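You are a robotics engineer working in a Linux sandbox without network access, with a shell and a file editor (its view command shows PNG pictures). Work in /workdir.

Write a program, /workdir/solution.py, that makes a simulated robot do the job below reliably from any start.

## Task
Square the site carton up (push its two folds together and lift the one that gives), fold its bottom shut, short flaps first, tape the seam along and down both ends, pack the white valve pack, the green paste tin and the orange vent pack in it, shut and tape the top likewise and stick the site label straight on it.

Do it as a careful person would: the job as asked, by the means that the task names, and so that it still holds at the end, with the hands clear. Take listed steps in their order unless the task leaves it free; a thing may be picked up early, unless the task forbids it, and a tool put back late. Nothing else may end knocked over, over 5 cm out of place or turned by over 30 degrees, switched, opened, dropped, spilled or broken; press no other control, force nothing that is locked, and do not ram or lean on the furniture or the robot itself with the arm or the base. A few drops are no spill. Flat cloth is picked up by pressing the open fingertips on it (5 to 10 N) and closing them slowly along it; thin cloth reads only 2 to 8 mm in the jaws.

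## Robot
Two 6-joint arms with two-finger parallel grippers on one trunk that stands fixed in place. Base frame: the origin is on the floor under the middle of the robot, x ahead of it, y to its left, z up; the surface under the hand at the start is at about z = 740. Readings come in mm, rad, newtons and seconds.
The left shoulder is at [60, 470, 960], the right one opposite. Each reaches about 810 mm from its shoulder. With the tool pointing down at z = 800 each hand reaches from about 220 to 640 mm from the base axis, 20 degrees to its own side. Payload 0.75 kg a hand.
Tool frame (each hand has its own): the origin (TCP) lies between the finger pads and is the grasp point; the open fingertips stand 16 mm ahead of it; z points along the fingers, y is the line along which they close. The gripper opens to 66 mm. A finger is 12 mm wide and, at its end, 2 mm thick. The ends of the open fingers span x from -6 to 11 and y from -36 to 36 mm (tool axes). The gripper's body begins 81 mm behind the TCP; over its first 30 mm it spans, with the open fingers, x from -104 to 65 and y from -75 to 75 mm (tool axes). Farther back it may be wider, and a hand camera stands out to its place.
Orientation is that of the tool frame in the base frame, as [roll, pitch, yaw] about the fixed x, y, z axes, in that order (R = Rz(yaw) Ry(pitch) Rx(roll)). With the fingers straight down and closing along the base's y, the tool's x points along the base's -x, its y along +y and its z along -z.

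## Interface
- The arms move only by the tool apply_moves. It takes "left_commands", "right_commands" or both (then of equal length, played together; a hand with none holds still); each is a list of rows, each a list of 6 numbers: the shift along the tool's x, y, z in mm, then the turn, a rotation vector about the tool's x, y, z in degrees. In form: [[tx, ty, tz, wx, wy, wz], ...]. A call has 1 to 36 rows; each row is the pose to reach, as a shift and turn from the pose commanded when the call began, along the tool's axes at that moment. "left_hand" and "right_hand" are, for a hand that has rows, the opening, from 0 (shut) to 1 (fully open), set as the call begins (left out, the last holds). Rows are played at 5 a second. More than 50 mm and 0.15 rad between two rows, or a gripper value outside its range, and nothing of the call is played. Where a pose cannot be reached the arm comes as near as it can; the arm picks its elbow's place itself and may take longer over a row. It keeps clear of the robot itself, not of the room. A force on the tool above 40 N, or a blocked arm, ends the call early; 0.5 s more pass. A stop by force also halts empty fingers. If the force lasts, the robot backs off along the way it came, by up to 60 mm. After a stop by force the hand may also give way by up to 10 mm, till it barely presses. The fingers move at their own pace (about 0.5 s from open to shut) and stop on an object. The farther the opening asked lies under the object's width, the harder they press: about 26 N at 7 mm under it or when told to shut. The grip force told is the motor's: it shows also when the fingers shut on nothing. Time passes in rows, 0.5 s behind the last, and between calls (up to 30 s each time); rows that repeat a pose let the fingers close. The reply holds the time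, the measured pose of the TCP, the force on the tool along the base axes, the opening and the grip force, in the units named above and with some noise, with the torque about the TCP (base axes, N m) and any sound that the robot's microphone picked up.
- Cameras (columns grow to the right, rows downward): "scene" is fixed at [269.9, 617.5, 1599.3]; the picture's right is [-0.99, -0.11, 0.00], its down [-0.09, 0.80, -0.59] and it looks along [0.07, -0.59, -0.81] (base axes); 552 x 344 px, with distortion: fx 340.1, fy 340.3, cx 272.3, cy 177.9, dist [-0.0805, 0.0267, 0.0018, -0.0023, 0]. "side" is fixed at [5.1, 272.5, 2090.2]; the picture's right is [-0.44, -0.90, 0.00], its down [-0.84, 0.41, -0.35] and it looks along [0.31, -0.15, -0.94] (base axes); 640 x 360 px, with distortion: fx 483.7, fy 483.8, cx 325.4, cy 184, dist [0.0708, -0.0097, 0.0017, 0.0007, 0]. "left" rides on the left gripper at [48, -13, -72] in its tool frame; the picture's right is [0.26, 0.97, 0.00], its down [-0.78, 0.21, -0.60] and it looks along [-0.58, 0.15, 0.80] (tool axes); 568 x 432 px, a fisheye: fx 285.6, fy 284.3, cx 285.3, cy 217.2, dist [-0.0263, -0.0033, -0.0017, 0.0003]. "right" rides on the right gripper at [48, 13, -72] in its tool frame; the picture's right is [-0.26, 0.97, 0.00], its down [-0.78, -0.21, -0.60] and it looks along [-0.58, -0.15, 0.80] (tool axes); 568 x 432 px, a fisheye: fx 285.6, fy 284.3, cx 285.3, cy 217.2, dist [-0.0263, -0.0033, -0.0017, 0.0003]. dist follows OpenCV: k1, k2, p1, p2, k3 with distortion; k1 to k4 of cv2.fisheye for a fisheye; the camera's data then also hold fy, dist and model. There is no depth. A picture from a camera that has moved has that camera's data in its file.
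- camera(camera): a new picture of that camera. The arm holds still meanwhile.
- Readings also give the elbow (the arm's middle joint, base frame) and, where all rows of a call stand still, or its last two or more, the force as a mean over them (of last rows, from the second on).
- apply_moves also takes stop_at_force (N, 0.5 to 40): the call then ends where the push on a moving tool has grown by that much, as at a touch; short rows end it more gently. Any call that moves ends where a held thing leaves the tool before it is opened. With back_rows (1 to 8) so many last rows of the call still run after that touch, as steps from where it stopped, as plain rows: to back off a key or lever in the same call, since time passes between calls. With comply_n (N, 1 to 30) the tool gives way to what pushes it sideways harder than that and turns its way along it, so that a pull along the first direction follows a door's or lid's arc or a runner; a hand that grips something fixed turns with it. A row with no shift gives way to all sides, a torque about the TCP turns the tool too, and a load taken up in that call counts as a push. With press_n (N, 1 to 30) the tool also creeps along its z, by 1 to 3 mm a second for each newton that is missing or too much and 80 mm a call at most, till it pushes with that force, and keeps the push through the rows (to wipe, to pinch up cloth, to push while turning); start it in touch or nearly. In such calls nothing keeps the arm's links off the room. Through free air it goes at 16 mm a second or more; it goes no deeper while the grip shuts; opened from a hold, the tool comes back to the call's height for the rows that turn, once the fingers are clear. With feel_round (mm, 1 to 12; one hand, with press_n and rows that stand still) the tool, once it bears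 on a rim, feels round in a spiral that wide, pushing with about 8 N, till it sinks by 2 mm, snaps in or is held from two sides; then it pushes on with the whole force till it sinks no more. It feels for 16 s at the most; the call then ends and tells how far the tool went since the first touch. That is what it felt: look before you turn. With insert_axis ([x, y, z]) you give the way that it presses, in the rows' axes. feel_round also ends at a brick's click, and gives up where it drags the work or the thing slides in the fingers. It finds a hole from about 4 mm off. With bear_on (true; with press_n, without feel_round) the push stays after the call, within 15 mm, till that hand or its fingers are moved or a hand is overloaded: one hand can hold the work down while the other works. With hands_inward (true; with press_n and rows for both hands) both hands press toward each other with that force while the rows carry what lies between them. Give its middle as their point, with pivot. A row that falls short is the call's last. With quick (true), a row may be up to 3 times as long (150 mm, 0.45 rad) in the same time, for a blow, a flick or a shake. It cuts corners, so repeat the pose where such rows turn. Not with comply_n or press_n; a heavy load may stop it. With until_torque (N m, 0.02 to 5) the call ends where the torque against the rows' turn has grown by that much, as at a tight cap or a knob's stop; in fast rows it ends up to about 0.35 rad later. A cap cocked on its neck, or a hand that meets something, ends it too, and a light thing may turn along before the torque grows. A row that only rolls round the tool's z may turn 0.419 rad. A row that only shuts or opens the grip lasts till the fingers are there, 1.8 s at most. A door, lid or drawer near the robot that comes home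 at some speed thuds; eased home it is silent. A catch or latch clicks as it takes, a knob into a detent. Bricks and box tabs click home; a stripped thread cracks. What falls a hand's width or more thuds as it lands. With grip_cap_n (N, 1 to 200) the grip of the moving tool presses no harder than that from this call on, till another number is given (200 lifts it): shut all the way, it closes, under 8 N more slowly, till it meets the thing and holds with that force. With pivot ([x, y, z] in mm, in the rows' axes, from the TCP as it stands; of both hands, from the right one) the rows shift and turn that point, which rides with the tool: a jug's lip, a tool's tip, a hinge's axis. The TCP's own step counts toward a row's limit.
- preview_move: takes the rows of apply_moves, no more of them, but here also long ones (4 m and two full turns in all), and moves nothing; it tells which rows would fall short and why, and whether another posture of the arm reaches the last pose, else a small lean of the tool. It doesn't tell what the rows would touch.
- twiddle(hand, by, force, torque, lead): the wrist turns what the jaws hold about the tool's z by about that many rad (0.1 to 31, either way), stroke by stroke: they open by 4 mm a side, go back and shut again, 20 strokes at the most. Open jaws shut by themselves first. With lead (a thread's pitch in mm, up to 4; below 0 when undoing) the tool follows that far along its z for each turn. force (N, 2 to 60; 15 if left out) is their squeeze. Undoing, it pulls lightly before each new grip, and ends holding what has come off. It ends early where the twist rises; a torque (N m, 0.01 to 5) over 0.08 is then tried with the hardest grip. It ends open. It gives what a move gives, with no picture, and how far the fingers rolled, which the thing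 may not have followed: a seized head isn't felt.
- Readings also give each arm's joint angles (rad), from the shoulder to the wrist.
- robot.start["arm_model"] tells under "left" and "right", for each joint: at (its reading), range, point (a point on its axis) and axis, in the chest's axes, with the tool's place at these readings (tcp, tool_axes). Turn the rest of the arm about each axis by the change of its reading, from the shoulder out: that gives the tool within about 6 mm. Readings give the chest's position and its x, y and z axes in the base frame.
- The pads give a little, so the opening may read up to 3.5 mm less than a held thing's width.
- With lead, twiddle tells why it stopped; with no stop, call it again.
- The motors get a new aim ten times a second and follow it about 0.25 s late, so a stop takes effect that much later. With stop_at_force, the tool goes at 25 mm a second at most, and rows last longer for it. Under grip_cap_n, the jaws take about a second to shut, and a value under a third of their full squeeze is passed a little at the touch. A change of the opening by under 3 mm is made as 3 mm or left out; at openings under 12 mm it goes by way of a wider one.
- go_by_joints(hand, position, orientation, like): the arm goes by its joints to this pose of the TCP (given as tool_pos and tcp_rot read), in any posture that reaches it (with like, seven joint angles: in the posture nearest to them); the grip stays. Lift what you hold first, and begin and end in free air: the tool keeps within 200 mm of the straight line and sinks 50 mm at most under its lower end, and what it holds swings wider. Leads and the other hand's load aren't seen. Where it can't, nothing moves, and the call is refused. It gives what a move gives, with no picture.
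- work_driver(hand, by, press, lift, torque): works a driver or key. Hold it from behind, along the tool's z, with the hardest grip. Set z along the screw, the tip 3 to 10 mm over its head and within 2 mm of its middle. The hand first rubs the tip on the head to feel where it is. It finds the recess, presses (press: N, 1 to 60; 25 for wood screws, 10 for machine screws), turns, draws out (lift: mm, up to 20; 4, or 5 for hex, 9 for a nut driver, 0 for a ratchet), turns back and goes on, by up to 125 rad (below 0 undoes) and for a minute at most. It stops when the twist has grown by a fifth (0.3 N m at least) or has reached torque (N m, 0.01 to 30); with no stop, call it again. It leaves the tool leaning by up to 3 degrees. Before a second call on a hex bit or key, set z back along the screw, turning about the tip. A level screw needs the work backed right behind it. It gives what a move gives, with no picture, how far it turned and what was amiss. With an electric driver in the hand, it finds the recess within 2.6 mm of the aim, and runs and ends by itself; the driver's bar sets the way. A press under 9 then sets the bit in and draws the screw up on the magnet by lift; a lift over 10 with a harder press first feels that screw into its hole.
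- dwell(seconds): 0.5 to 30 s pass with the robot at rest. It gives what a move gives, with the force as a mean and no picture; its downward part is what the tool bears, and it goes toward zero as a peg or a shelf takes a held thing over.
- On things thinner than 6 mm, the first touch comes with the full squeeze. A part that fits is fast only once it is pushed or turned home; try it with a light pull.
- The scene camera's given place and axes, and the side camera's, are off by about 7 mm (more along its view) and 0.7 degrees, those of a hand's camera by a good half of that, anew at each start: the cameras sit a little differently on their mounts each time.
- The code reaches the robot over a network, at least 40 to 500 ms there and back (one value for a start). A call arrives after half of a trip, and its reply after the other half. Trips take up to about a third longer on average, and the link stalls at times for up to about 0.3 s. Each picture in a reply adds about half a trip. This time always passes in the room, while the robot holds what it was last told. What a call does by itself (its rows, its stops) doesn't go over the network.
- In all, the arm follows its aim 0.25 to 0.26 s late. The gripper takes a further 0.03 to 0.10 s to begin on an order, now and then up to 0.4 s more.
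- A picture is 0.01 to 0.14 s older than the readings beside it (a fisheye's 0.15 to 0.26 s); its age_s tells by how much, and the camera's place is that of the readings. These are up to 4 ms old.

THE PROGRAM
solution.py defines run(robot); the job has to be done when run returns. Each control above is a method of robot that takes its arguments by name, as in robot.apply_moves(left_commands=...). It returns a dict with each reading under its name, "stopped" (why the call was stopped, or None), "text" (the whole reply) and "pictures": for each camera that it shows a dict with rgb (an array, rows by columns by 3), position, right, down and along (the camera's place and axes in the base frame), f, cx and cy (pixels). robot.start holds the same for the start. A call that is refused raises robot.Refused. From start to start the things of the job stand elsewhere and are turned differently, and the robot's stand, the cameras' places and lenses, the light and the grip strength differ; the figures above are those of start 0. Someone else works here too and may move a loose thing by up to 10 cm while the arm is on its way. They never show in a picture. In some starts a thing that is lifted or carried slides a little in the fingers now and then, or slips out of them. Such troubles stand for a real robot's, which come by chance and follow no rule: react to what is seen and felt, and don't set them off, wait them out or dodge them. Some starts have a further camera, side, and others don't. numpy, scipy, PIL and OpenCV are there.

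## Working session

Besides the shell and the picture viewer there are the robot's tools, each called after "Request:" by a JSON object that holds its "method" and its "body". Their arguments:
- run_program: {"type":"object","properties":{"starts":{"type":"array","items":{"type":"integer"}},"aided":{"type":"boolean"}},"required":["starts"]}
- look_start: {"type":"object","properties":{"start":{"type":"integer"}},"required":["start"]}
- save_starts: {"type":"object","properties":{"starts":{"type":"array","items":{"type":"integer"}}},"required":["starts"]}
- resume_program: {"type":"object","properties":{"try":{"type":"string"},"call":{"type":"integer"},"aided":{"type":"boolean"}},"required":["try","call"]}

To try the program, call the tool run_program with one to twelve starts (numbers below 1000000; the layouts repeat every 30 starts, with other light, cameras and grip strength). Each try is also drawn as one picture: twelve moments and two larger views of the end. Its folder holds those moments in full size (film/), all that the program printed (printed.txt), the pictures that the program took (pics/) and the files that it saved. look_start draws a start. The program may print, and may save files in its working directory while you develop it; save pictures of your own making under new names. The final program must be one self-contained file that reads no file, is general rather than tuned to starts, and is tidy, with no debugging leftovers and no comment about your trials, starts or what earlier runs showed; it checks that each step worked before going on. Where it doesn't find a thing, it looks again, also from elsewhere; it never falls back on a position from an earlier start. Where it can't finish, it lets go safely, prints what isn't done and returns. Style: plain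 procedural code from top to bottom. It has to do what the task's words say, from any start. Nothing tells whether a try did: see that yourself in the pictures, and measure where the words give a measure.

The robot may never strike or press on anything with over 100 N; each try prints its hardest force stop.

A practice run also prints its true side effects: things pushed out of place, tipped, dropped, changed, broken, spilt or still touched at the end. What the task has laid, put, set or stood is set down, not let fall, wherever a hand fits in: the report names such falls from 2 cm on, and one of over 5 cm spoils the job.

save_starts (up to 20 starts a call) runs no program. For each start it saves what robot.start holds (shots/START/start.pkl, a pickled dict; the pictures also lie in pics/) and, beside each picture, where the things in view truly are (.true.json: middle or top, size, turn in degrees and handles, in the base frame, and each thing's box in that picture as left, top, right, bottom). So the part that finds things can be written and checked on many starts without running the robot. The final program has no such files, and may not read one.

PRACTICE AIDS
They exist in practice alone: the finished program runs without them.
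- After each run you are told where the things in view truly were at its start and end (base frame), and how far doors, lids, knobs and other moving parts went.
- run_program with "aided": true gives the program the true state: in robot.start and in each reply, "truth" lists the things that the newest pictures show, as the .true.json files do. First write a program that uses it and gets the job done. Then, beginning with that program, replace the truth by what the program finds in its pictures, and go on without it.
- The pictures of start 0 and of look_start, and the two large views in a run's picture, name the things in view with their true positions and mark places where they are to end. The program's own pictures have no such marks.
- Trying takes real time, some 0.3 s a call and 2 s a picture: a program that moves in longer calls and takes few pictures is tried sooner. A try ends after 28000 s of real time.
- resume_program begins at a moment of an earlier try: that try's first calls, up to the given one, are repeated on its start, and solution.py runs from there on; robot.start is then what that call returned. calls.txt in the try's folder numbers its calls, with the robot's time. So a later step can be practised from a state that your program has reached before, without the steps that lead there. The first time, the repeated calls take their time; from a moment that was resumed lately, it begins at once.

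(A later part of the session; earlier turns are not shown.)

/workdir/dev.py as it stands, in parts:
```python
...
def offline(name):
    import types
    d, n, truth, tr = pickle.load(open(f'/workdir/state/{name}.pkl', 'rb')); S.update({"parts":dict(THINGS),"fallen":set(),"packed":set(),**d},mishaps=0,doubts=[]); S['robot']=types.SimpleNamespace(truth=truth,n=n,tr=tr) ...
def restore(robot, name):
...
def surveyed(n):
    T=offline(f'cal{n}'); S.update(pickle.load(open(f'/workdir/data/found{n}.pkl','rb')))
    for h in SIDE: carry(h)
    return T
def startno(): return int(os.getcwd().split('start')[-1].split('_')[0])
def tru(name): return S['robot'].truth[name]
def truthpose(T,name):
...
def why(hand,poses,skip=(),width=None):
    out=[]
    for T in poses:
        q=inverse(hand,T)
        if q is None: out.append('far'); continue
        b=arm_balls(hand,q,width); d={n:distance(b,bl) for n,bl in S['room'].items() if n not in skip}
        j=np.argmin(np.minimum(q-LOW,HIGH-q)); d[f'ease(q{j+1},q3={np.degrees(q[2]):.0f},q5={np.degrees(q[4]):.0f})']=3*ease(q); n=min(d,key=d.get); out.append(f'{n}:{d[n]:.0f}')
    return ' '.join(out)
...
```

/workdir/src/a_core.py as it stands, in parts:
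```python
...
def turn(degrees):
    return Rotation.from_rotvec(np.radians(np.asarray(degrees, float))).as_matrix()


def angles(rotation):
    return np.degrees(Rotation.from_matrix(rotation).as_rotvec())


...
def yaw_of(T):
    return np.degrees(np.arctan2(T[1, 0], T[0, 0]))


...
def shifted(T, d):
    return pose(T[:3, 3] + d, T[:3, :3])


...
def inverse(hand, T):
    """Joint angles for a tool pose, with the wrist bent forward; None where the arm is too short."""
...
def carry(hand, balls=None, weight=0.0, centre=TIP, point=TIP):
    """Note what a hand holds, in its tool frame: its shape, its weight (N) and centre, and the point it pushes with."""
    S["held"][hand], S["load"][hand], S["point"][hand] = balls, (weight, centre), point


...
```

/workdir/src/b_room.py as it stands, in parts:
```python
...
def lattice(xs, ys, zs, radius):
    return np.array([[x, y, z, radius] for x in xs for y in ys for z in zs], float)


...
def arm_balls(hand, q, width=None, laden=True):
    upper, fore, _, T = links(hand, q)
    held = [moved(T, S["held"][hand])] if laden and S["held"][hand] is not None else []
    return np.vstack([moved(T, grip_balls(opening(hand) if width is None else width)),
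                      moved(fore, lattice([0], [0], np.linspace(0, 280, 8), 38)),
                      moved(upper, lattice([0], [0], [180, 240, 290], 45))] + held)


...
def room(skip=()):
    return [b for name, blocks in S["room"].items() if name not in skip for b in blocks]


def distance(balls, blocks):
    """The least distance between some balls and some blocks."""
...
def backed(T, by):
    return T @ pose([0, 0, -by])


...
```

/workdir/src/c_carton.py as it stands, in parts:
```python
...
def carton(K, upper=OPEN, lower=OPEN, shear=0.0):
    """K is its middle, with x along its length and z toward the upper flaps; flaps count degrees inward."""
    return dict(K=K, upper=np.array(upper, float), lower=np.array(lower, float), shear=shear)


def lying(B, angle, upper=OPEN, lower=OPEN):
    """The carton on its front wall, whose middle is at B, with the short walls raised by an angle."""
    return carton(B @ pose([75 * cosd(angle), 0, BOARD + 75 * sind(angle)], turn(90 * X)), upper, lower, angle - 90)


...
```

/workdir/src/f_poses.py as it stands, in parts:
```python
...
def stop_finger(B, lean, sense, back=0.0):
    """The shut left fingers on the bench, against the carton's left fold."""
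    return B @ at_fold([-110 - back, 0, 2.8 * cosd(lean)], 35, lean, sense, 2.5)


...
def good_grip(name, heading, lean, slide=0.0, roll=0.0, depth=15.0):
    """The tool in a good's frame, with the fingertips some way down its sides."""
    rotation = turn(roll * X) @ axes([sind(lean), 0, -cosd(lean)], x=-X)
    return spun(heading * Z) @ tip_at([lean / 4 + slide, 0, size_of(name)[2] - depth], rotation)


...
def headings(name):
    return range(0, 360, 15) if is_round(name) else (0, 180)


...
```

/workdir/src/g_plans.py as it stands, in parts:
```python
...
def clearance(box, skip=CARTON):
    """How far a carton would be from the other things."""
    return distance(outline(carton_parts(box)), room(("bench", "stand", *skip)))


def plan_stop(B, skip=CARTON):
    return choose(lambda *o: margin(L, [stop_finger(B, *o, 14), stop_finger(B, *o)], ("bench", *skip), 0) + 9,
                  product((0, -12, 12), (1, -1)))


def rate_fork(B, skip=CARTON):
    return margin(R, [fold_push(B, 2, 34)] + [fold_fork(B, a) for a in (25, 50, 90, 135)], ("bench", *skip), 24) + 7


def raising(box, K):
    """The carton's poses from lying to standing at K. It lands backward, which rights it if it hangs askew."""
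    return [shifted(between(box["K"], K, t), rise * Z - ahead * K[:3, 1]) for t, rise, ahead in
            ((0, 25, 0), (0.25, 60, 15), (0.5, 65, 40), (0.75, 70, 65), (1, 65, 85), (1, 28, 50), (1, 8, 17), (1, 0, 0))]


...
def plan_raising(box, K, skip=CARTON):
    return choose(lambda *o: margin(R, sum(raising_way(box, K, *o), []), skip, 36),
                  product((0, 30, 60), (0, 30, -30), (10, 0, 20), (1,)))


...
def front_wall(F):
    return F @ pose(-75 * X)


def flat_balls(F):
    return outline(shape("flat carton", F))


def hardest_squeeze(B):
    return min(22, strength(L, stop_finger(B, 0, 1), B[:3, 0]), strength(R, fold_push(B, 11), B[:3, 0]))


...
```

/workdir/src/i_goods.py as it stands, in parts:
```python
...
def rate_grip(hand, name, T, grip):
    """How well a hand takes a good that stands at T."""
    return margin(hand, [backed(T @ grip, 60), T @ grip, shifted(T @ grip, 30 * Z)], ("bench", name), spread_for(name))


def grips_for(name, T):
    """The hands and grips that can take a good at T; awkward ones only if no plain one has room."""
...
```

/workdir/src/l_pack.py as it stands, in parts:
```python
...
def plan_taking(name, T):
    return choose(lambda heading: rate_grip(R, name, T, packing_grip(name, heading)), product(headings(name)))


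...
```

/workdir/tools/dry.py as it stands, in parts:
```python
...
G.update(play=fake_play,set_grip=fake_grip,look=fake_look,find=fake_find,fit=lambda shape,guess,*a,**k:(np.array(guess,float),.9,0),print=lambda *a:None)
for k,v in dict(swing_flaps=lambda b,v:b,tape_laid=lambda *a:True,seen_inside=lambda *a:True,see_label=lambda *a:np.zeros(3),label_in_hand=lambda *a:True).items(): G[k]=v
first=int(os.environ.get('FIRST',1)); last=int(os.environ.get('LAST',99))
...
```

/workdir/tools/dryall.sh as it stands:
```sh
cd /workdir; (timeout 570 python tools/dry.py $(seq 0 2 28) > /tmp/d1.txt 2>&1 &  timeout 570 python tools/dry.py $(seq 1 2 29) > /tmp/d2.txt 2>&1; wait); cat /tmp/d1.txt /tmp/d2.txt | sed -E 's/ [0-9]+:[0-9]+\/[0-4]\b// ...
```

```bash
cd /workdir; cat src/g_plans.py
```

```text
# ---------------------------------------------------------------- planning

CARTON = ("carton", "flat carton")
MOVABLE = CARTON + GOODS


def clearance(box, skip=CARTON):
    """How far a carton would be from the other things."""
    return distance(outline(carton_parts(box)), room(("bench", "stand", *skip)))


def plan_stop(B, skip=CARTON):
    return choose(lambda *o: margin(L, [stop_finger(B, *o, 14), stop_finger(B, *o)], ("bench", *skip), 0) + 9,
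                  product((0, -12, 12), (1, -1)))


def rate_fork(B, skip=CARTON):
    return margin(R, [fold_push(B, 2, 34)] + [fold_fork(B, a) for a in (25, 50, 90, 135)], ("bench", *skip), 24) + 7


def raising(box, K):
    """The carton's poses from lying to standing at K. It lands backward, which rights it if it hangs askew."""
    return [shifted(between(box["K"], K, t), rise * Z - ahead * K[:3, 1]) for t, rise, ahead in
            ((0, 25, 0), (0.25, 60, 15), (0.5, 65, 40), (0.75, 70, 65), (1, 65, 85), (1, 28, 50), (1, 8, 17), (1, 0, 0))]


def onto_flap(box, side, *grip):
    """The right hand's way onto an upper flap, leaning a little while the fingers have room for that."""
    pitch = -1 if side == BACK and box["K"][2, 2] > 0.5 else 1
    return [deep_pinch(box, side, *grip, short, pitch * lean) for short, lean in ((108, 20), (68, 16), (38, 7), (-2, 0))]


def raising_way(box, K, nearer, *grip):
    """The right hand's ways onto the lying carton, with it to K or nearer than that, and off it."""
    K = shifted(K, nearer * np.array([-0.4, -0.9, 0]))
    entry = onto_flap(box, BACK, *grip)
    return entry, [W @ inv(box["K"]) @ entry[-1] for W in raising(box, K)], onto_flap(carton(K), BACK, *grip)[-2::-1]


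def plan_raising(box, K, skip=CARTON):
    return choose(lambda *o: margin(R, sum(raising_way(box, K, *o), []), skip, 36),
                  product((0, 30, 60), (0, 30, -30), (10, 0, 20), (1,)))


def plan_pinch(box, skip=CARTON):
    return choose(lambda *o: margin(L, [backed(end_pinch(box, 0, *o), 55)] + [end_pinch(box, a, *o) for a in (0, 66)], skip, 30),
                  product((20, 12, 28), (-1, 1)))


def plan_near_hold(K, skip=CARTON):
    return choose(lambda *o: margin(L, [on_top(K, -70, 0, 0, *o)], skip, 36), product((45, 55, 65), (1, -1)))


def stroke(pitch):
    """The roller's way along the seam, from the far wall to the near one: x, z and the gun's pitch."""
    x, z = LENGTH / 2 + 12.5, HEIGHT / 2 + 12.5
    return [(x + 15, -12, pitch), (x, z - 14, pitch), (x - 12.5, z, pitch - 7), (13, z, 62), (-66, z, 50), (-106, z, 32),
            (-x, z - 17, 30), (-x - 25, -12, 28)]


def plan_stroke(K, skip=CARTON):
    def rate(pitch):
        guns = [gun_on(K, *step) for step in stroke(pitch)]
        return min(margin(R, [G @ GUN_GRIP for G in guns], (*skip, "tape gun"), 22),
                   distance(np.vstack([moved(G, GUN_BALLS) for G in guns]), room((*skip, "tape gun"))))

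    return choose(rate, product((92, 84, 76)))


def plan_side_hold(K, skip=CARTON):
    guns = [gun_on(K, *step) for step in stroke(92)[3:]]
    passing = np.vstack([moved(G, GUN_BALLS) for G in guns] + [moved(G @ GUN_GRIP, grip_balls(22)) for G in guns])
    return choose(lambda x, *o: margin(L, [on_top(K, x, 55, *o)], skip, 20, passing) + 5,
                  product((0, -25), (-70, -55, -45), (55, 65), (1, -1)))


def rate_work(K, skip=CARTON):
    """How well the carton's upper end can be folded and taped at a place; the rating stops at the first bad step."""
    box = carton(K)
    steps = (lambda: margin(R, [finger_on(box, side, angle, tilt, 4) for side in (FAR, NEAR)
                                for angle, tilt in ((0, 0), (58, 58), (135, 0))] + [wedge(box, 90)], skip, 34),
             lambda: clearance(carton(K, lower=OPEN if K[2, 3] > BENCH + HEIGHT else SHUT), skip) - 15,
             lambda: plan_pinch(box, skip)[0], lambda: plan_near_hold(K, skip)[0],
             lambda: plan_stroke(K, skip)[0], lambda: plan_side_hold(K, skip)[0])
    return worst(steps)


def worst(steps):
    least = 999.0
    for step in steps:
        least = min(least, step())
        if least < 0:
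            break
    return least


def work_places(height):
    """Places for the standing carton, the handiest first."""
    x = max(395, S["edge"] + 125)
    places = product(np.arange(max(365, S["edge"] + 95), 480, 15), range(-230, -100, 15), (-36, -30, -42))
    return [(placed(*p, BENCH + height),)
            for p in sorted(places, key=lambda p: np.hypot(1.5 * (p[0] - x), p[1] + 160) + 3 * abs(p[2] + 35))]


def front_wall(F):
    return F @ pose(-75 * X)


def flat_balls(F):
    return outline(shape("flat carton", F))


def hardest_squeeze(B):
    return min(22, strength(L, stop_finger(B, 0, 1), B[:3, 0]), strength(R, fold_push(B, 11), B[:3, 0]))


def rate_flat(F, K, skip=CARTON):
    """How well the flat carton can be squared at a place and stood up at K."""
    B = front_wall(F)
    return worst((lambda: 15 + at(F, lattice([-186, 186], [-51], [0], 0)[:, :3])[:, 0].min() - S["edge"],
                  lambda: 4 * (hardest_squeeze(B) - 14),
                  lambda: distance(flat_balls(F), room(("bench", "stand", *skip))), lambda: clearance(lying(B, 135), skip),
                  lambda: plan_stop(B, skip)[0], lambda: rate_fork(B, skip),
                  lambda: min(clearance(carton(W), skip) for W in raising(lying(B, 90), K)[1:6]),
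                  lambda: plan_raising(lying(B, 90), K, skip)[0]))


def clear_slide(F, G, skip):
    things = room(("bench", "stand", *skip))
    keep = min(12.0, distance(flat_balls(F), things) - 2)
    return distance(np.vstack([flat_balls(between(F, G, t)) for t in (0.2, 0.4, 0.6, 0.8, 1)]), things) >= keep


def slides(F, nearest=385):
    """Places to slide the flat carton to, the nearest first."""
    shifts = sorted(product(range(-210, 211, 15), repeat=2), key=lambda d: np.hypot(*d))
    return [(shifted(F, [*d, 0]),) for d in shifts if nearest < F[0, 3] + d[0] < 540 and -330 < F[1, 3] + d[1] < -40]


def plan_flat(F, K, skip):
    """A place to square the flat carton at without turning it."""
    return choose(lambda G: rate_flat(G, K, skip) - np.linalg.norm(G - F) / 50 if clear_slide(F, G, skip) else -99.0, slides(F), 15)


def on_flat(F, hand, along, tilt, heading):
    """Open fingertips on the flat carton; the tool points along a heading, tilted from upright."""
    way = np.array([cosd(heading), sind(heading), 0])
    return tip_at(at(F, [along, 0, 9 + 5 * sind(tilt)]), axes(way * sind(tilt) - Z * cosd(tilt), x=-way))


def plan_press(hand, places, alongs):
    """Poses for a hand that stays on one spot of the flat carton through some places."""
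    def way(along, tilt):
        heading = np.degrees(np.arctan2(*(at(places[-1], along * X) - SHOULDER[hand][:3, 3])[1::-1]))
        return [on_flat(F, hand, along, tilt, heading) for F in places]

    rating, option = choose(lambda *o: margin(hand, way(*o), ("bench", *CARTON), 66),
                            ((along, tilt) for tilt in (0, 15, 30) for along in alongs), 12)
    return rating, way(*option)


def turning(F, by):
    return [turned(F, F[:3, 3], by * t * Z) for t in np.linspace(0, 1, 5)]


def plan_turn(F, by, skip):
    """A place where both hands can turn the flat carton."""
    def rate(G):
        return worst((lambda: distance(np.vstack([flat_balls(W) for W in turning(G, by)]), room(("bench", "stand", *skip))),
                      lambda: 99 if clear_slide(F, G, skip) else -99,
                      lambda: plan_press(L, turning(G, by), (-120, -150))[0], lambda: plan_press(R, turning(G, by), (100,))[0]))

    return choose(rate, slides(F, S["edge"] + 70), 12)


DIAGONAL = unit([LENGTH, -WIDTH, 0])


def flipping(K, spin, x, y):
    """The carton's poses as it is lifted, rolled over about its diagonal above (x, y) and set down there."""
    high = placed(np.clip(x, 390, 425), y, yaw_of(K) + spin, 985)
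    rolls = [turned(high, at(high, -20 * Z), a * high[:3, :3] @ DIAGONAL) for a in (0, 45, 90, 135, 180)]
    down = pose([x, y, BENCH + HEIGHT / 2], rolls[-1][:3, :3])
    return [K, shifted(K, 40 * Z)] + rolls + [shifted(down, 45 * Z), down]


def plan_edge(hand, poses, skip=CARTON):
    """A hand's way onto an edge of the carton, along with it and off it; it rolls on the edge as the carton turns over."""
    def way(tilt, sense, skew):
        held = [on_edge(K, SIDE[hand], tilt * share, sense, skew) for K, share in zip(poses, shares)]
        return [backed(held[0], 50)] + held + [backed(held[-1], 50)]

    shares = [1] * len(poses) if poses[-1][2, 2] > 0 else (1, 1, 0.7, 0.35, 0, -0.35, -0.7, -1, -1)
    rating, option = choose(lambda *o: margin(hand, way(*o), skip, 66), product((35, 25), (-1, 1), (0, -12, 12)))
    return rating, way(*option)


def shifting(K, goal):
    return [K] + [shifted(between(K, goal, t), 6 * Z) for t in (0, 0.33, 0.67, 1)] + [goal]


def upright(K):
    """The same carton's frame with z up and x pointing away from the robot's left."""
    K = K @ spun(180 * X) if K[2, 2] < 0 else K
    return K @ spun(180 * Z) if abs(wrap(yaw_of(K) + 45)) > 90 else K


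def plan_flip(K, skip=CARTON):
    def rate(*option):
        poses = flipping(K, *option)
        return worst((lambda: min(clearance(carton(W, SHUT), skip) for W in poses[1:]) - 5,
                      lambda: plan_edge(R, poses, skip)[0], lambda: plan_edge(L, poses, skip)[0],
                      lambda: plan_shift(carton(upright(poses[-1])), placed(*K[:2, 3], -36, BENCH + HEIGHT / 2), skip)[0]))

    options = product((-10, 0, -20, 10), max(400, S["edge"] + 95) + np.array([0, -15, 15]), (-130, -100, -160, -190))
    return choose(rate, sorted(options, key=lambda o: abs(o[0] + 10) + abs(o[2] + 130) / 3))


def plan_shift(box, K, skip=CARTON):
    """The right hand's ways onto a long flap, with the standing carton to K, and off it."""
    def way(side, *grip):
        entry = onto_flap(box, side, *grip)
        carrying = [W @ inv(box["K"]) @ entry[-1] for W in shifting(box["K"], K)[1:]]
        return entry, carrying, onto_flap(dict(box, K=K), side, *grip)[-2::-1]

    def rate(side, *grip):
        return margin(R, sum(way(side, *grip), []), skip, 36) if abs(box["upper"][side]) < 17 else -99.0

    rating, option = choose(rate, product((FRONT, BACK), (0,), (10, 0), (1, -1)))
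    return rating, way(*option)


def peeling(skew):
    """The left hand's way to the label on the feeder and off with it."""
    return [S["at"]["feeder"] @ pose(d) @ label_grip(skew) for d in ([-40, 0, 75], [0, 0, 75], [-40, 0, 81], [-45, 0, 165])]


def plan_label(K, skip=CARTON):
    shut = as_blocks(carton_parts(carton(K, SHUT, SHUT)))
    return choose(lambda skew: min(margin(L, peeling(skew), (*skip, "feeder"), 24, extra=shut),
                                   margin(L, [laying(K, *step, skew) for step in ((-28, 60), (-44, 6), (-100, 30))], skip, 7)),
                  product((0, 14, -14, 28, -28)))


def plan_packing(skip):
    """A place for packing, far enough to the right for both hands to reach the bench beside it."""
    def rate(K):
        return min(clearance(carton(K, lower=SHUT), skip) - 10, *(margin(R, stowing(K, name)[0], skip, 50) for name in GOODS))

    places = product((-275, -260, -245, -230), max(455, S["edge"] + 130) + np.array([0, 20, -20]), (-55, -65, -45))
    return choose(rate, [(placed(x, y, yaw, BENCH + HEIGHT / 2),) for y, x, yaw in places])[1][0]


def plan_work(height, skip):
    return choose(lambda K: worst((lambda: rate_work(K, skip), lambda: plan_label(K, skip)[0] if height < HEIGHT else 99)),
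                  work_places(height))[1][0]
```

```bash
cd /workdir; python3 - <<'E'
import re
s=open('dev.py').read()
s=s.replace("""    for h in SIDE: carry(h)
    return T
def startno""","""    for h in SIDE: carry(h)
    S['gun home']=S['gun rest']=S['at']['tape gun']
    return T
def startno""")
s=s.replace("""mishaps=0,doubts=[]); S['robot']=types""","""mishaps=0,doubts=[]); 'gun home' in S and S.setdefault('gun rest',S['at']['tape gun']); S['robot']=types""")
open('dev.py','w').write(s)
s=open('tools/dry.py').read()
s=s.replace("label_in_hand=lambda *a:True)","stains=lambda *a:(np.zeros(3),0))")
open('tools/dry.py','w').write(s)
E
cat > /tmp/t14.py <<'E'
import sys; sys.path.insert(0,'/workdir')
from dev import *
surveyed(14); S.update(pickle.load(open('/tmp/dry14_8.pkl','rb')))
for n,T in S['at'].items(): print(n,T[:2,3].round(),round(yaw_of(T)))
print(S['edge'],S['left edge'],S['carton']['K'][:3,3])
name='paste tin'; T=S['at'][name]
print('in feeder frame',at(inv(S['at']['feeder']),T[:3,3]))
print(plan_taking(name,T))
g=grips_for(name,T); print(len(g))
for h,gr in g: print(h, round(rate_grip(h,name,T,gr),1), why(h,[backed(T@gr,60),T@gr],('bench',name),66), angles(gr[:3,:3]@turn(180*Y)).round())
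E
python3 /tmp/t14.py
```

```text
feeder [516. 146.] 1
tape gun [ 552. -570.] 15
leaflet [ 713. -166.] 5
valve pack [ 448. -216.] 35
paste tin [652. 144.] 0
vent pack [383. 226.] 12
247.5 500.5 [ 475.  -275.   792.8]
in feeder frame [135.8  -4.1   0. ]
(-320.0, (0,))
0
```

```bash
cd /workdir; cat >> /tmp/t14.py <<'E'
rated=[]
for depth, roll, along in product((15, 11), (0, 10, -10), (0, 6, -6)):
    for lean, heading in product((0, 24, 12, 36, 48,18,30), headings(name)):
        grip = good_grip(name, heading, lean, along, roll, depth)
        rated.append((rate_grip(L, name, T, grip),depth,roll,along,lean,heading,grip))
rated.sort(key=lambda r:-r[0])
for r in rated[:25]: print(round(r[0],1),r[1:6],why(L,[backed(T@r[6],60),T@r[6],shifted(T@r[6],30*Z)],('bench',name),66))
E
python3 /tmp/t14.py | tail -25; grep -n "def margin" -A22 src/b_room.py; grep -n "def choose" -A16 src/*.py; grep -n "def ease" -A8 src/a_core.py
```

```text
0.6 (11, -10, 0, 24, 330) feeder:19 feeder:1 ease(q2,q3=29,q5=61):9
0.0 (11, -10, -6, 18, 0) feeder:21 ease(q2,q3=26,q5=63):0 ease(q2,q3=25,q5=66):3
-0.1 (11, -10, 6, 24, 345) feeder:26 feeder:-0 ease(q2,q3=31,q5=57):12
-0.1 (11, -10, -6, 24, 345) feeder:17 feeder:-0 feeder:19
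-0.1 (11, -10, 0, 24, 345) feeder:22 feeder:-0 ease(q2,q3=37,q5=55):21
-0.1 (11, -10, 6, 24, 0) feeder:23 feeder:-0 ease(q2,q3=33,q5=56):15
-1.7 (11, -10, 0, 24, 0) feeder:18 feeder:-2 feeder:22
-1.7 (11, -10, 6, 24, 15) feeder:15 feeder:-2 ease(q2,q3=28,q5=62):7
-1.8 (11, -10, -6, 24, 0) feeder:14 feeder:-2 feeder:17
-2.7 (11, 0, 0, 24, 345) feeder:16 feeder:-3 ease(q2,q3=28,q5=62):8
-2.9 (11, 0, -6, 24, 345) feeder:12 feeder:-3 feeder:13
-3.1 (15, -10, 0, 24, 330) feeder:17 feeder:-3 ease(q2,q3=29,q5=60):10
-3.3 (11, 0, 0, 24, 330) feeder:12 feeder:-3 feeder:11
-4.1 (15, -10, 6, 24, 345) feeder:24 feeder:-4 ease(q2,q3=31,q5=57):13
-4.1 (15, -10, 6, 24, 0) feeder:20 feeder:-4 ease(q2,q3=33,q5=56):15
-4.1 (15, -10, -6, 24, 345) feeder:15 feeder:-4 feeder:16
-4.1 (15, -10, 0, 24, 345) feeder:19 feeder:-4 ease(q2,q3=37,q5=54):21
-4.4 (11, -10, -6, 24, 330) feeder:15 feeder:-4 feeder:13
-4.4 (15, -10, -6, 24, 330) feeder:12 feeder:-4 feeder:12
-4.8 (15, 0, 0, 24, 345) feeder:13 feeder:-5 ease(q2,q3=28,q5=61):8
-5.5 (11, -10, 0, 24, 15) feeder:10 feeder:-5 feeder:11
-5.6 (15, -10, 0, 24, 0) feeder:15 feeder:-6 feeder:19
-5.8 (15, -10, 0, 24, 15) feeder:8 feeder:-6 feeder:9
-5.8 (15, -10, -6, 24, 0) feeder:12 feeder:-6 feeder:15
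-5.8 (11, -10, 0, 30, 315) feeder:13 feeder:-6 feeder:12
68:def margin(hand, poses, skip=(), width=None, beside=None, extra=()):
69-    """How well an arm can take a run of poses: the least of its clearance (mm) and three times its ease.
70-
71-    It is to keep clear of the room, of some extra blocks and of the balls beside it."""
72-    path = [inverse(hand, T) for T in poses]
73-    least = 3 * min(ease(q) for q in path)
74-    if least < 0:
75-        return least - 50
76-    if len(path) > 1 and np.abs(np.diff(path, axis=0)).max() > 1.7:
77-        return -50.0
78-    blocks = room(skip) + list(extra)
79-    for q in path:
80-        balls = arm_balls(hand, q, width)
81-        least = min(least, distance(balls, blocks), 999 if beside is None else apart(balls, beside))
82-    return least
83-
84-
85-def choose(rate, options, enough=20.0):
86-    """The first option that is rated well enough, or else the best one; with its rating."""
87-    best = (-9999.0, None)
88-    for option in options:
89-        best = max(best, (rate(*option), option), key=lambda b: b[0])
90-        if best[0] >= enough:
src/b_room.py:85:def choose(rate, options, enough=20.0):
src/b_room.py-86-    """The first option that is rated well enough, or else the best one; with its rating."""
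src/b_room.py-87-    best = (-9999.0, None)
src/b_room.py-88-    for option in options:
src/b_room.py-89-        best = max(best, (rate(*option), option), key=lambda b: b[0])
src/b_room.py-90-        if best[0] >= enough:
src/b_room.py-91-            break
src/b_room.py-92-    return best
src/b_room.py-93-
src/b_room.py-94-
src/b_room.py-95-def route(hand, goal, skip=(), keep=25.0):
src/b_room.py-96-    """Corners of a way in joint angles that keeps clear of the room and the other arm."""
src/b_room.py-97-    start, blocks, partner = S["aim"][hand], room(skip), arm_balls(other(hand), S["aim"][other(hand)])
src/b_room.py-98-
src/b_room.py-99-    def free(q):
src/b_room.py-100-        balls = arm_balls(hand, q)
src/b_room.py-101-        return min(distance(balls, blocks), apart(balls, partner) - 10)
```

```bash
cd /workdir; for n in 21 24 27; do echo "--- $n"; grep -v "^ *[0-9]* ==\|CHECKPOINT\| share \|True\|held gun\|spans\|Packed\|Label left\|heard: snap" runs/081_start$n/log.txt | cut -c1-200 | head; done; cat src/j_square.py; cat tools/ed.py
```

```text
--- 21
 158   [stopped: stopped in row 10 (left hand): the force on the tool passed its limit at 54 N (the reading square_up/open_fold ]
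 158 Mishap: stopped in row 10 (left hand): the force on the tool passed its limit at 54 N (the readings are from after the stop); the commanded pose is now the measured one
 158    AT open_fold:77 < square_up:135 < attempt:79
 427 Tape: 227 mm along the seam, and down the ends 50 mm and 50 mm
 649   [ ["right hand out of reach, approached as far as the arm can: row 1 (row 1: the arm can't take that pose from this posture; short by 0.0 mm and 0.052 rad"] place_carton/carry_carton ]
 820 Tape: 227 mm along the seam, and down the ends 50 mm and 50 mm
 902 Label: -0.1 degrees askew [-3.5 29.7 -0.1] 1.0
 926 END t=1938
--- 24
 165   [stopped: stopped in row 6 (right hand): the held thing left the tool; the commanded pose is now the square_up/fold_over ]
 238   [stopped: stopped in row 6 (right hand): the force on the tool passed its limit at 40 N (the reading shut_end/fold_short ]
 238 Mishap: stopped in row 6 (right hand): the force on the tool passed its limit at 40 N (the readings are from after the stop); the commanded pose is now the measured one
 238    AT fold_short:31 < shut_end:120 < attempt:79
 359   [ ['left hand out of reach, approached as far as the arm can: row 23 (row 23: the arm is stretched; short by 26.0 mm and 0.052 rad)'] press_down/travel ]
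 399 Tape: 227 mm along the seam, and down the ends 50 mm and 50 mm
 797 Tape: 227 mm along the seam, and down the ends 50 mm and 50 mm
 880 Label: 0.0 degrees askew [-1.9 33.5  0. ] 1.0
 903 END t=1809
--- 27
 353 Tape: 227 mm along the seam, and down the ends 50 mm and 50 mm
 750   [stopped: stopped in row 9 (right hand): the force on the tool passed its limit at 40 N (the reading lay_gun/set_down ]
 750 Mishap: stopped in row 9 (right hand): the force on the tool passed its limit at 40 N (the readings are from after the stop); the commanded pose is now the measured one
 750    AT set_down:79 < lay_gun:269 < tape_seam:186 < tape_shut:223 < attempt:79
 759   [stopped: stopped in row 10 (right hand): the force on the tool passed its limit at 40 N (the readin lay_gun/set_down ]
 759 While letting go: stopped in row 10 (right hand): the force on the tool passed its limit at 40 N (the readings are from after the stop); the commanded pose is now the measured one
 759    AT set_down:79 < lay_gun:269 < tape_seam:186 < tape_shut:223 < attempt:79
 863 Tape: 227 mm along the seam, and down the ends 50 mm and 50 mm
 945 Label: 0.6 degrees askew [-2.2 32.6  0.6] 0.9
 969 END t=1993


# ---------------------------------------------------------------- squaring the carton and standing it up

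def drag_flat(places, alongs):
    """Lead the flat carton through some places under the open fingertips of one hand or both."""
    ways = {hand: plan_press(hand, places, options)[1] for hand, options in alongs.items()}
    flat = "flat carton" in S["at"]
    for hand, way in ways.items():
        travel(hand, shifted(way[0], (110 if flat else 180) * Z), then=way * (len(ways) == 1),
               grip={hand: 66 if len(ways) == 1 else 58})
    if flat and not still_there("flat carton", R):
        raise Trouble("the flat carton is no longer where it was")
    press = {hand: -8 * Z for hand in ways}
    follow({hand: [shifted(way[0], 12 * Z)] for hand, way in ways.items()}, 90)
    follow({hand: way[:1] for hand, way in ways.items()}, 30, push={hand: 0 * Z for hand in ways})
    bear(press)
    follow({hand: way[1:] for hand, way in ways.items()}, 45, push=press)
    follow({hand: [shifted(way[-1], (way[-1] - tool(hand))[:3, 3] * [1, 1, 0])] for hand, way in ways.items()}, 30, push=press)
    for hand in ways:
        S["aim"][hand] = joints(hand)
    bear({hand: 0 * Z for hand in ways})
    follow({hand: [shifted(tool(hand), 50 * Z)] for hand in ways}, 70)
    note("flat carton", places[-1])


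def plan_squaring(F, K, skip):
    """The flat carton's way to a place where it can be squared: slid there, or slid, turned and slid again."""
    rating, (G,) = plan_flat(F, K, skip)
    plans = [(rating + 4, [G])]
    for by in np.array([-70, -80, -60]) - yaw_of(F) if rating < 12 else ():
        first, (P,) = plan_turn(F, by, skip)
        Q = turning(P, by)[-1]
        second, (G,) = plan_flat(Q, K, skip)
        plans.append((min(first + 5, second), [P, Q, G]))
    return max(plans, key=lambda plan: plan[0])[1]


def prepare_squaring():
    """Clear the goods and the gun out of the way, and bring the flat carton to where it has room."""
    loose = {*MOVABLE, "tape gun"}
    for attempt in range(8):
        K = S["work"] = plan_work(STILTS, loose)
        zones = [block(placed(K[0, 3] - 10, K[1, 3] + 15, 0), [420, 400, 400]), block(plan_packing(loose), [290, 240, 400])]
        F = see("flat carton")
        way = [F] if rate_flat(F, K, loose) > 12 - 2 * attempt else plan_squaring(F, K, loose)
        swept = [between(a, b, t) for a, b in zip([F] + way, way) for t in (0.25, 0.5, 0.75, 1) if way[0] is not F]
        fixed = make_room(zones + [block(W, [410, 290, 400]) for W in swept] + [block(way[-1], [670, 290, 400], [-35, 0, 0])])
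        if loose & fixed:
            loose -= fixed
        elif way[0] is F:
            return
        elif len(way) > 1 and np.hypot(*(way[0] - F)[:2, 3]) < 20:
            drag_flat([between(F, way[1], t) for t in np.linspace(0, 1, 5)], {L: (-120, -150), R: (100,)})
        elif np.hypot(*(way[0] - F)[:2, 3]) > 3:
            drag_flat([F, way[0]], {R: (0, 40, 80)})
    raise Trouble("the flat carton could not be brought to a place with room to square it")


def note_opened():
    """The carton is flat no longer: it has sprung half open."""
    del S["room"]["flat carton"]
    note_carton(lying(front_wall(S["at"].pop("flat carton")), 28))


def open_fold(rise):
    """Push the flat carton's folds together and lift the right one; let go again if it does not give."""
    B = front_wall(S["at"]["flat carton"])
    stop = plan_stop(B)[1]
    travel(L, shifted(stop_finger(B, *stop, 14), 90 * Z), grip={L: 0})
    travel(R, shifted(fold_push(B, 2, 14), 90 * Z), grip={R: 24})
    if not still_there("flat carton", R):
        raise Trouble("the flat carton is no longer where it was")
    B = front_wall(S["at"]["flat carton"])
    floor = {L: stop_finger(B, *stop, 12), R: fold_push(B, 2, 34, 1.1 - fold_line(2)[2])}
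    follow({hand: [shifted(T, 8 * Z)] for hand, T in floor.items()}, 70)
    follow({hand: [shifted(T, -3 * Z)] for hand, T in floor.items()}, 15, push={hand: -1.5 * Z for hand in SIDE})
    low = {hand: np.clip((tool(hand) - T)[2, 3], -4, 4) for hand, T in floor.items()}

    def right(angle, back=0.0):
        return fold_push(B, angle, back, rise + low[R])

    def squeeze(newtons):
        return {L: newtons * B[:3, 0] - 1.5 * Z, R: -newtons * B[:3, 0]}

    follow({R: [shifted(right(2, 30), 12 * Z)]}, 40)
    follow({R: [shifted(right(2, 8), 3 * Z)]}, 30)
    follow({L: [shifted(stop_finger(B, *stop), low[L] * Z)], R: [right(2)]}, 15, push=squeeze(1))
    bear(squeeze(6))
    follow({R: [right(11)]}, 25, push=squeeze(6))
    for share in (0.5, 0.67, 0.84, 1):
        bear(squeeze(share * hardest_squeeze(B)), 5)
    follow({R: [right(20), right(35)]}, 30, push=squeeze(9))
    spans = [np.linalg.norm(at(tool(R), TIP) - at(tool(L), TIP)), np.linalg.norm(at(right(35), TIP) - at(stop_finger(B, *stop), TIP))]
    if abs(spans[0] - spans[1] + 5) > 13:
        follow({R: [right(20), right(2)]}, 30, push=squeeze(5))
        bear(squeeze(0))
        follow({L: [floor[L], shifted(floor[L], 60 * Z)], R: [right(2, 12), shifted(right(2, 12), 60 * Z)]}, 60)
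        return
    note_opened()
    follow({R: [right(a) for a in (45, 57, 69, 80)]}, 45, push=squeeze(3))
    follow({R: [right(a) for a in (67, 54, 41, 28)]}, 45, push=squeeze(0))
    follow({L: [floor[L], shifted(floor[L], 60 * Z)], R: [right(28, 20), backed(right(28, 20), 50)]}, 60)


def fold_over():
    """Take the raised fold between the right fingers and bring it so far over that the tube springs back square."""
    box = S["carton"]
    start, B = box["shear"] + 90, lying_on(box)
    stop = plan_stop(B)[1]
    beside = stop_finger(B, *stop, 14)
    travel(L, shifted(beside, 70 * Z), grip={L: 0})
    follow({L: [shifted(beside, 3 * Z), shifted(stop_finger(B, *stop, 1), 1.5 * Z)]}, 40)
    travel(R, fold_fork(B, start, 45), grip={R: 24})
    follow({R: [fold_fork(B, start, 8)]}, 40)
    way = np.linspace(start, max(start, 84), 7)
    follow({R: [fold_fork(B, a, b) for a, b in zip(way, (4, 3, 2, 1, 0, 0, 0))]}, 40, push={R: -2 * B[:3, 0] - 2 * Z})
    bear({R: -(12 * Z + 3 * B[:3, 0]) * (1 if start < 60 else 0.4)})
    follow({L: [shifted(beside, 8 * Z), shifted(beside, 110 * Z)]}, 70)
    travel(L, PARKED, grip={L: 66})
    follow({R: [fold_fork(B, a) for a in (92, 100, 108)]}, 40, push={R: -7 * Z})
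    follow({R: [fold_fork(B, a) for a in (118, 128, 138)]}, 40, push={R: -4 * Z})
    follow({R: [fold_fork(B, a) for a in np.linspace(138, 96, 7)[1:]]}, 40, push={R: -2 * Z})
    withdraw(R, 30, 40, 50)
    note_carton(lying(B, 90))


def square_up():
    """Open the flat carton into a tube, and fold that over till it stays square."""
    for _ in range(14):
        if "flat carton" in S["at"]:
            S["pushes"] = S.get("pushes", 0) + 1
            if S["pushes"] > 1:
                prepare_squaring()
            open_fold((2.7, 1.2, 0.0, 1.8)[S["pushes"] % 4])
            continue
        B = lying_on(S["carton"])
        box = see_carton(S["carton"], play_mm=20, others=[lying(B, angle) for angle in (2, 28, 60, 90)])
        if box["shear"] > -5 - 5 * S.get("overfolds", 0):
            return
        F = placed(*at(lying_on(box), 75 * X)[:2], yaw_of(box["K"]))
        if box["shear"] < -78:
            del S["room"]["carton"], S["carton"]
            note("flat carton", F)
        elif plan_stop(lying_on(box))[0] < 4:
            drag_flat([F, *plan_flat(F, S["work"], CARTON)[1]], {R: (0, 40, 80)})
            note_opened()
        else:
            fold_over()
            S["overfolds"] = min(S.get("overfolds", 0) + 1, 3)
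    raise Trouble("the carton could not be squared up")


def stand_up():
    """Take the lying tube by its upper near flap and the wall behind that, and stand it with that end up."""
    box = tube = S.setdefault("tube", S["carton"])
    for k in range(4):
        if k or S["mishaps"]:
            box = see_carton(S["carton"], others=[carton(S["work"]), tube])
        if box["K"][2, 2] > 0.5:
            return
        carry_carton(box, *raising_way(box, S["work"], *plan_raising(box, S["work"])[1]))
    raise Trouble("the carton does not stand")


def pinch(hand):
    if not 1.2 < set_grip(hand, 0, 4, grip_cap_n=200) < 7:
        raise Trouble("the carton's flap was missed")


def carry_carton(box, entry, carrying, leaving):
    travel(R, entry[0], then=entry + carrying + leaving, grip={R: 36})
    settle({R: entry[0]})
    follow({R: entry[1:]}, 50)
    pinch(R)
    carry(R, np.zeros((0, 4)))
    follow({R: carrying[:-2]}, 90)
    follow({R: carrying[-2:]}, 35, push={R: -1 * Z})
    set_grip(R, 30)
    carry(R)
    note_carton(dict(box, K=carrying[-1] @ inv(entry[-1]) @ box["K"]))
    follow({R: leaving}, 70)


def carry_by_edges(poses, newtons):
    """Squeeze the carton between both hands by two upright edges, and take it through some poses."""
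    def squeeze(K, newtons, down=0.0):
        return {hand: -s * newtons * K[:3, :3] @ DIAGONAL - down * Z for hand, s in SIDE.items()}

    ways = {hand: plan_edge(hand, poses)[1] for hand in SIDE}
    for hand, way in ways.items():
        travel(hand, way[0], grip={hand: 66})
    follow({hand: way[1:2] for hand, way in ways.items()}, 40, push=squeeze(poses[0], 0))
    bear(squeeze(poses[0], newtons), 5)
    for hand in SIDE:
        carry(hand, np.zeros((0, 4)))
    for k in range(1, len(poses)):
        follow({hand: [way[k + 1]] for hand, way in ways.items()}, 90 if k < len(poses) - 1 else 30,
               push=squeeze(poses[k], newtons))
    for hand in SIDE:
        carry(hand)
    bear(squeeze(poses[-1], newtons / 2, 3))
    bear(squeeze(poses[-1], 0), 5)
    follow({hand: way[-1:] for hand, way in ways.items()}, 50)


def place_carton(rate, seen=False):
    """See that the standing carton is at a place that is rated well, or else take it toward the work place."""
    for attempt in range(4):
        box = S["carton"] if seen and attempt == 0 else see_carton(S["carton"])
        off = gap(box["K"], S["work"])
        if rate(box["K"]) > 15 - 5 * attempt or np.hypot(*off[:2]) < 7 and abs(off[5]) < 2.5:
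            return box
        rating, way = plan_shift(box, S["work"])
        if rating > 0:
            carry_carton(box, *way)
            continue
        rating, (poses,) = choose(lambda poses: min(plan_edge(hand, poses)[0] for hand in SIDE),
                                  [(shifting(box["K"], between(box["K"], S["work"], t)),) for t in (1, 0.7, 0.4)], 5)
        if rating < 0:
            break
        carry_by_edges(poses, 12 if max(min(box["upper"]), min(box["lower"])) > 80 else 4)
        note_carton(dict(box, K=poses[-1]))
    if rate(S["carton"]["K"]) < 0:
        raise Trouble("the carton could not be put in place")
    return see_carton(S["carton"])


# ---------------------------------------------------------------- turning the carton over

def turn_over():
    """Roll the carton over between both hands, onto its taped end."""
    if "ways up" in S and min(see_carton(S["carton"], play_mm=22, others=S["ways up"])["lower"]) > 80:
        return
    box = place_carton(lambda K: plan_flip(K)[0] + 10, seen=True)
    poses = flipping(box["K"], *plan_flip(box["K"])[1])
    S["ways up"] = [box, carton(upright(poses[-1]), OPEN, SHUT)]
    carry_by_edges(poses, 15)
    see_carton(S["ways up"][1], play_mm=22, flaps=(12, 12, 12, 12))
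import os; os.chdir('/workdir')
def sub(p,a,b):
    p='src/'+p+'.py' if '.' not in p else p; s=open(p).read(); assert a in s,(p,a); open(p,'w').write(s.replace(a,b))
def cut(p,a,b,new):
    p='src/'+p+'.py' if '.' not in p else p; s=open(p).read(); i=s.index(a); j=s.index(b,i) if b else len(s); open(p,'w').write(s[:i]+new+s[j:])
```

```bash
cd /workdir; cat > /tmp/t21.py <<'E'
import sys; sys.path.insert(0,'/workdir')
from dev import *
surveyed(21); S.update(pickle.load(open('/tmp/dry21_2.pkl','rb')))
for n,T in S['at'].items(): print(n,T[:2,3].round(),round(yaw_of(T)))
print(S['edge'],S['left edge'])
F=S['at']['flat carton']; B=front_wall(F); K=S['work']; skip=CARTON
for o in product((0, -12, 12), (1, -1)):
    print(o,why(L,[shifted(stop_finger(B,*o,14),h*Z) for h in (90,60,30,0)]+[stop_finger(B,*o)],('bench',*CARTON),0))
print([round(f()) for f in (lambda: 15 + at(F, lattice([-186, 186], [-51], [0], 0)[:, :3])[:, 0].min() - S["edge"],
                  lambda: 4 * (hardest_squeeze(B) - 14),
                  lambda: distance(flat_balls(F), room(("bench", "stand", *skip))), lambda: clearance(lying(B, 135), skip),
                  lambda: plan_stop(B, skip)[0], lambda: rate_fork(B, skip),
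                  lambda: min(clearance(carton(W), skip) for W in raising(lying(B, 90), K)[1:6]),
                  lambda: plan_raising(lying(B, 90), K, skip)[0])])
o=plan_stop(B)[1]; q=inverse(L,stop_finger(B,*o,14)); b=arm_balls(L,q,0)
d=[distance(x[None],S['room']['feeder']) for x in b]; k=np.argsort(d)[:4]
for i in k: print(round(d[i],1),'tool',at(inv(stop_finger(B,*o,14)),b[i,:3]).round(),b[i,3],'feeder',at(inv(S['at']['feeder']),b[i,:3]).round())
E
python3 /tmp/t21.py; sed -n '150,175p' runs/081_start21/trace.txt; grep -n "flat carton\|feeder" runs/081_start21/log.txt | head -20;  sed -n 1,66p src/b_room.py
```

```text
flat carton [ 420. -322.] -89
feeder [478.  14.] 1
tape gun [ 570. -695.] 15
leaflet [ 752. -361.] -5
valve pack [370. 100.] -7
paste tin [525. 188.] 0
vent pack [370. 180.] -10
289.5 350.5
(0, 1) ease(q2,q3=41,q5=53):27 feeder:22 feeder:-8 feeder:2 ease(q2,q3=32,q5=49):-7
(0, -1) ease(q2,q3=39,q5=54):23 feeder:22 feeder:-8 feeder:-14 ease(q2,q3=28,q5=51):-13
(-12, 1) ease(q2,q3=53,q5=38):44 feeder:26 feeder:0 feeder:5 feeder:10
(-12, -1) ease(q2,q3=54,q5=37):47 feeder:27 feeder:5 feeder:-4 feeder:1
(12, 1) far far far far far
(12, -1) far far far far far
[91, 32, 86, 11, 14, 79, 52, 16]
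5.0 tool [-11.  32. -86.] 11.0 feeder [-68. -48.  69.]
6.8 tool [-11.  48. -86.] 11.0 feeder [-67. -35.  60.]
14.4 tool [-11.  64. -86.] 11.0 feeder [-67. -22.  51.]
15.3 tool [-11.  16. -86.] 11.0 feeder [-68. -62.  78.]
150 apply_ travel:152  R10 [ 253. -395. 1047.] F[3. 2. 3.] w65.7 
151 dwell first_sight:18  
152 camera first_sight:18 right 
153 apply_ travel:152  L7 [ 422. -110.  847.] F[-4.  7.  2.] w0.0 
154 apply_ travel:152  R9 [ 405. -519.  859.] F[-5.  2.  2.] w24.2 
155 dwell still_there:57  
156 camera still_there:57 right 
157 apply_ open_fold:76  L9 [ 434. -120.  802.] F[-14.  16.  25.] w0.0 R9 [ 406. -533.  768.] F[-5.  2.  4.] w24.2 
158 apply_ open_fold:77  L19 [ 434. -122.  803.] F[-2.  0.  4.] w0.0 R19 [ 408. -535.  764.] F[ 1. -0. -0.] w24.2 
159 camera attempt:84 scene 
160 dwell let_go:35  
161 apply_ let_go:47  L3 [ 433. -122.  802.] F[-7. 10.  2.] w24.0 
162 apply_ withdraw:165  L16 [418. -80. 916.] F[-1. -1. -5.] w24.0 
163 apply_ let_go:47  R3 [ 408. -531.  766.] F[-2.  3.  6.] w47.4 
164 apply_ withdraw:165  R16 [ 408. -560.  893.] F[ 2.  1. -5.] w48.2 
165 apply_ travel:152  L20 [ 352.  532. 1096.] F[7. 1. 3.] w65.8 
166 apply_ travel:152  R8 [ 353. -532. 1099.] F[ 0. -1. -4.] w66.0 
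167 apply_ travel:152  L21 [ 344. -108. 1002.] F[-7. 12. -3.] w65.8 
168 dwell first_sight:18  
169 camera first_sight:18 left 
170 apply_ travel:152  R7 [ 260. -392. 1046.] F[4. 2. 4.] w66.0 
171 dwell first_sight:18  
172 camera first_sight:18 right 
173 apply_ travel:152  R9 [ 416. -320.  874.] F[-7. -3. -0.] w66.0 
174 dwell still_there:57  
175 camera still_there:57 right 
4:  51 prepare_squaring flat carton True [ 569. -291.] -89 err [-0.5  1.7] -1.1
12: 123 drag_flat flat carton True [ 569. -291.] -88 err [-0.1  1.8] -2.2
13: 136 prepare_squaring flat carton True [ 435. -319.] -91 err [-0.4  0.8] -1.0
14: 139 drag_flat flat carton True [ 435. -321.] -90 err [-0.6  2. ] -2.2
15: 152 prepare_squaring flat carton True [ 410. -320.] -92 err [-0.2  0.6] -0.0
18: 156 open_fold flat carton True [ 411. -317.] -92 err [-1.2 -2.5] 0.4
22: 172 prepare_squaring flat carton True [ 410. -321.] -92 err [-0.1  1. ] -0.0
23: 175 drag_flat flat carton True [ 410. -322.] -90 err [0.5 2.3] -1.7
24: 188 prepare_squaring flat carton True [ 397. -320.] -92 err [-0.  0.] 0.2
25: 192 open_fold flat carton True [ 394. -316.] -91 err [ 2.8 -3.3] -0.8
96: 829 stick_label feeder True [479.  13.] 1 err [0.3 1.1] 0.3


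# ---------------------------------------------------------------- keeping clear

def lattice(xs, ys, zs, radius):
    return np.array([[x, y, z, radius] for x in xs for y in ys for z in zs], float)


FINGER = np.vstack([lattice(np.array([-1, 0, 1]) * wide + (z + 64) / 24, [r, thick - r], [z], r)
                    for z, wide, thick, r in ((14, 4, 2, 1), (4, 6, 6, 2), (-8, 9, 10, 3), (-20, 11, 14, 4),
                                              (-34, 14, 21, 5), (-48, 18, 26, 6), (-64, 18, 26, 6))])
HAND = np.vstack([lattice([-11, 11], np.linspace(-64, 64, 9), [-86], 11),
                  lattice([30, 52], [-22, 0, 22], [-80], 14),
                  lattice([-46, -65, -84, -103], [-11, 11], [-107, -125], 11),
                  lattice([0], [0], np.linspace(-125, -205, 5), 38)])


def grip_balls(width):
    """The gripper as balls (x, y, z, radius) in the tool frame."""
    finger = FINGER + [0, width / 2, 0, 0]
    return np.vstack([finger, finger * [1, -1, 1, 1], HAND])


def moved(T, balls):
    return np.column_stack([at(T, balls[:, :3]), balls[:, 3]])


def arm_balls(hand, q, width=None, laden=True):
    upper, fore, _, T = links(hand, q)
    held = [moved(T, S["held"][hand])] if laden and S["held"][hand] is not None else []
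    return np.vstack([moved(T, grip_balls(opening(hand) if width is None else width)),
                      moved(fore, lattice([0], [0], np.linspace(0, 280, 8), 38)),
                      moved(upper, lattice([0], [0], [180, 240, 290], 45))] + held)


def block(T, size, centre=(0, 0, 0)):
    return inv(T @ pose(centre)), np.asarray(size, float) / 2


def room(skip=()):
    return [b for name, blocks in S["room"].items() if name not in skip for b in blocks]


def distance(balls, blocks):
    """The least distance between some balls and some blocks."""
    if not blocks:
        return 999.0
    back, half = np.array([b[0] for b in blocks]), np.array([b[1] for b in blocks])
    d = np.abs(balls[:, :3] @ back[:, :3, :3].transpose(0, 2, 1) + back[:, None, :3, 3]) - half[:, None]
    return (np.linalg.norm(np.maximum(d, 0), axis=2) + np.minimum(d.max(2), 0) - balls[:, 3]).min()


def apart(a, b):
    a, b = a[a[:, 3] > 4.5], b[b[:, 3] > 4.5]
    d2 = (a[:, :3] ** 2).sum(1)[:, None] + (b[:, :3] ** 2).sum(1) - 2 * a[:, :3] @ b[:, :3].T
    return (np.sqrt(np.maximum(d2, 0)) - a[:, 3:] - b[:, 3]).min()


def other(hand):
    return "left" if hand == "right" else "right"


def ease(q):
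    """Degrees to the nearest joint limit or stretched joint, where the wrist's counts as well."""
    return leeway(q) if q is None else min(leeway(q), np.degrees(q[4]) - 8)
```

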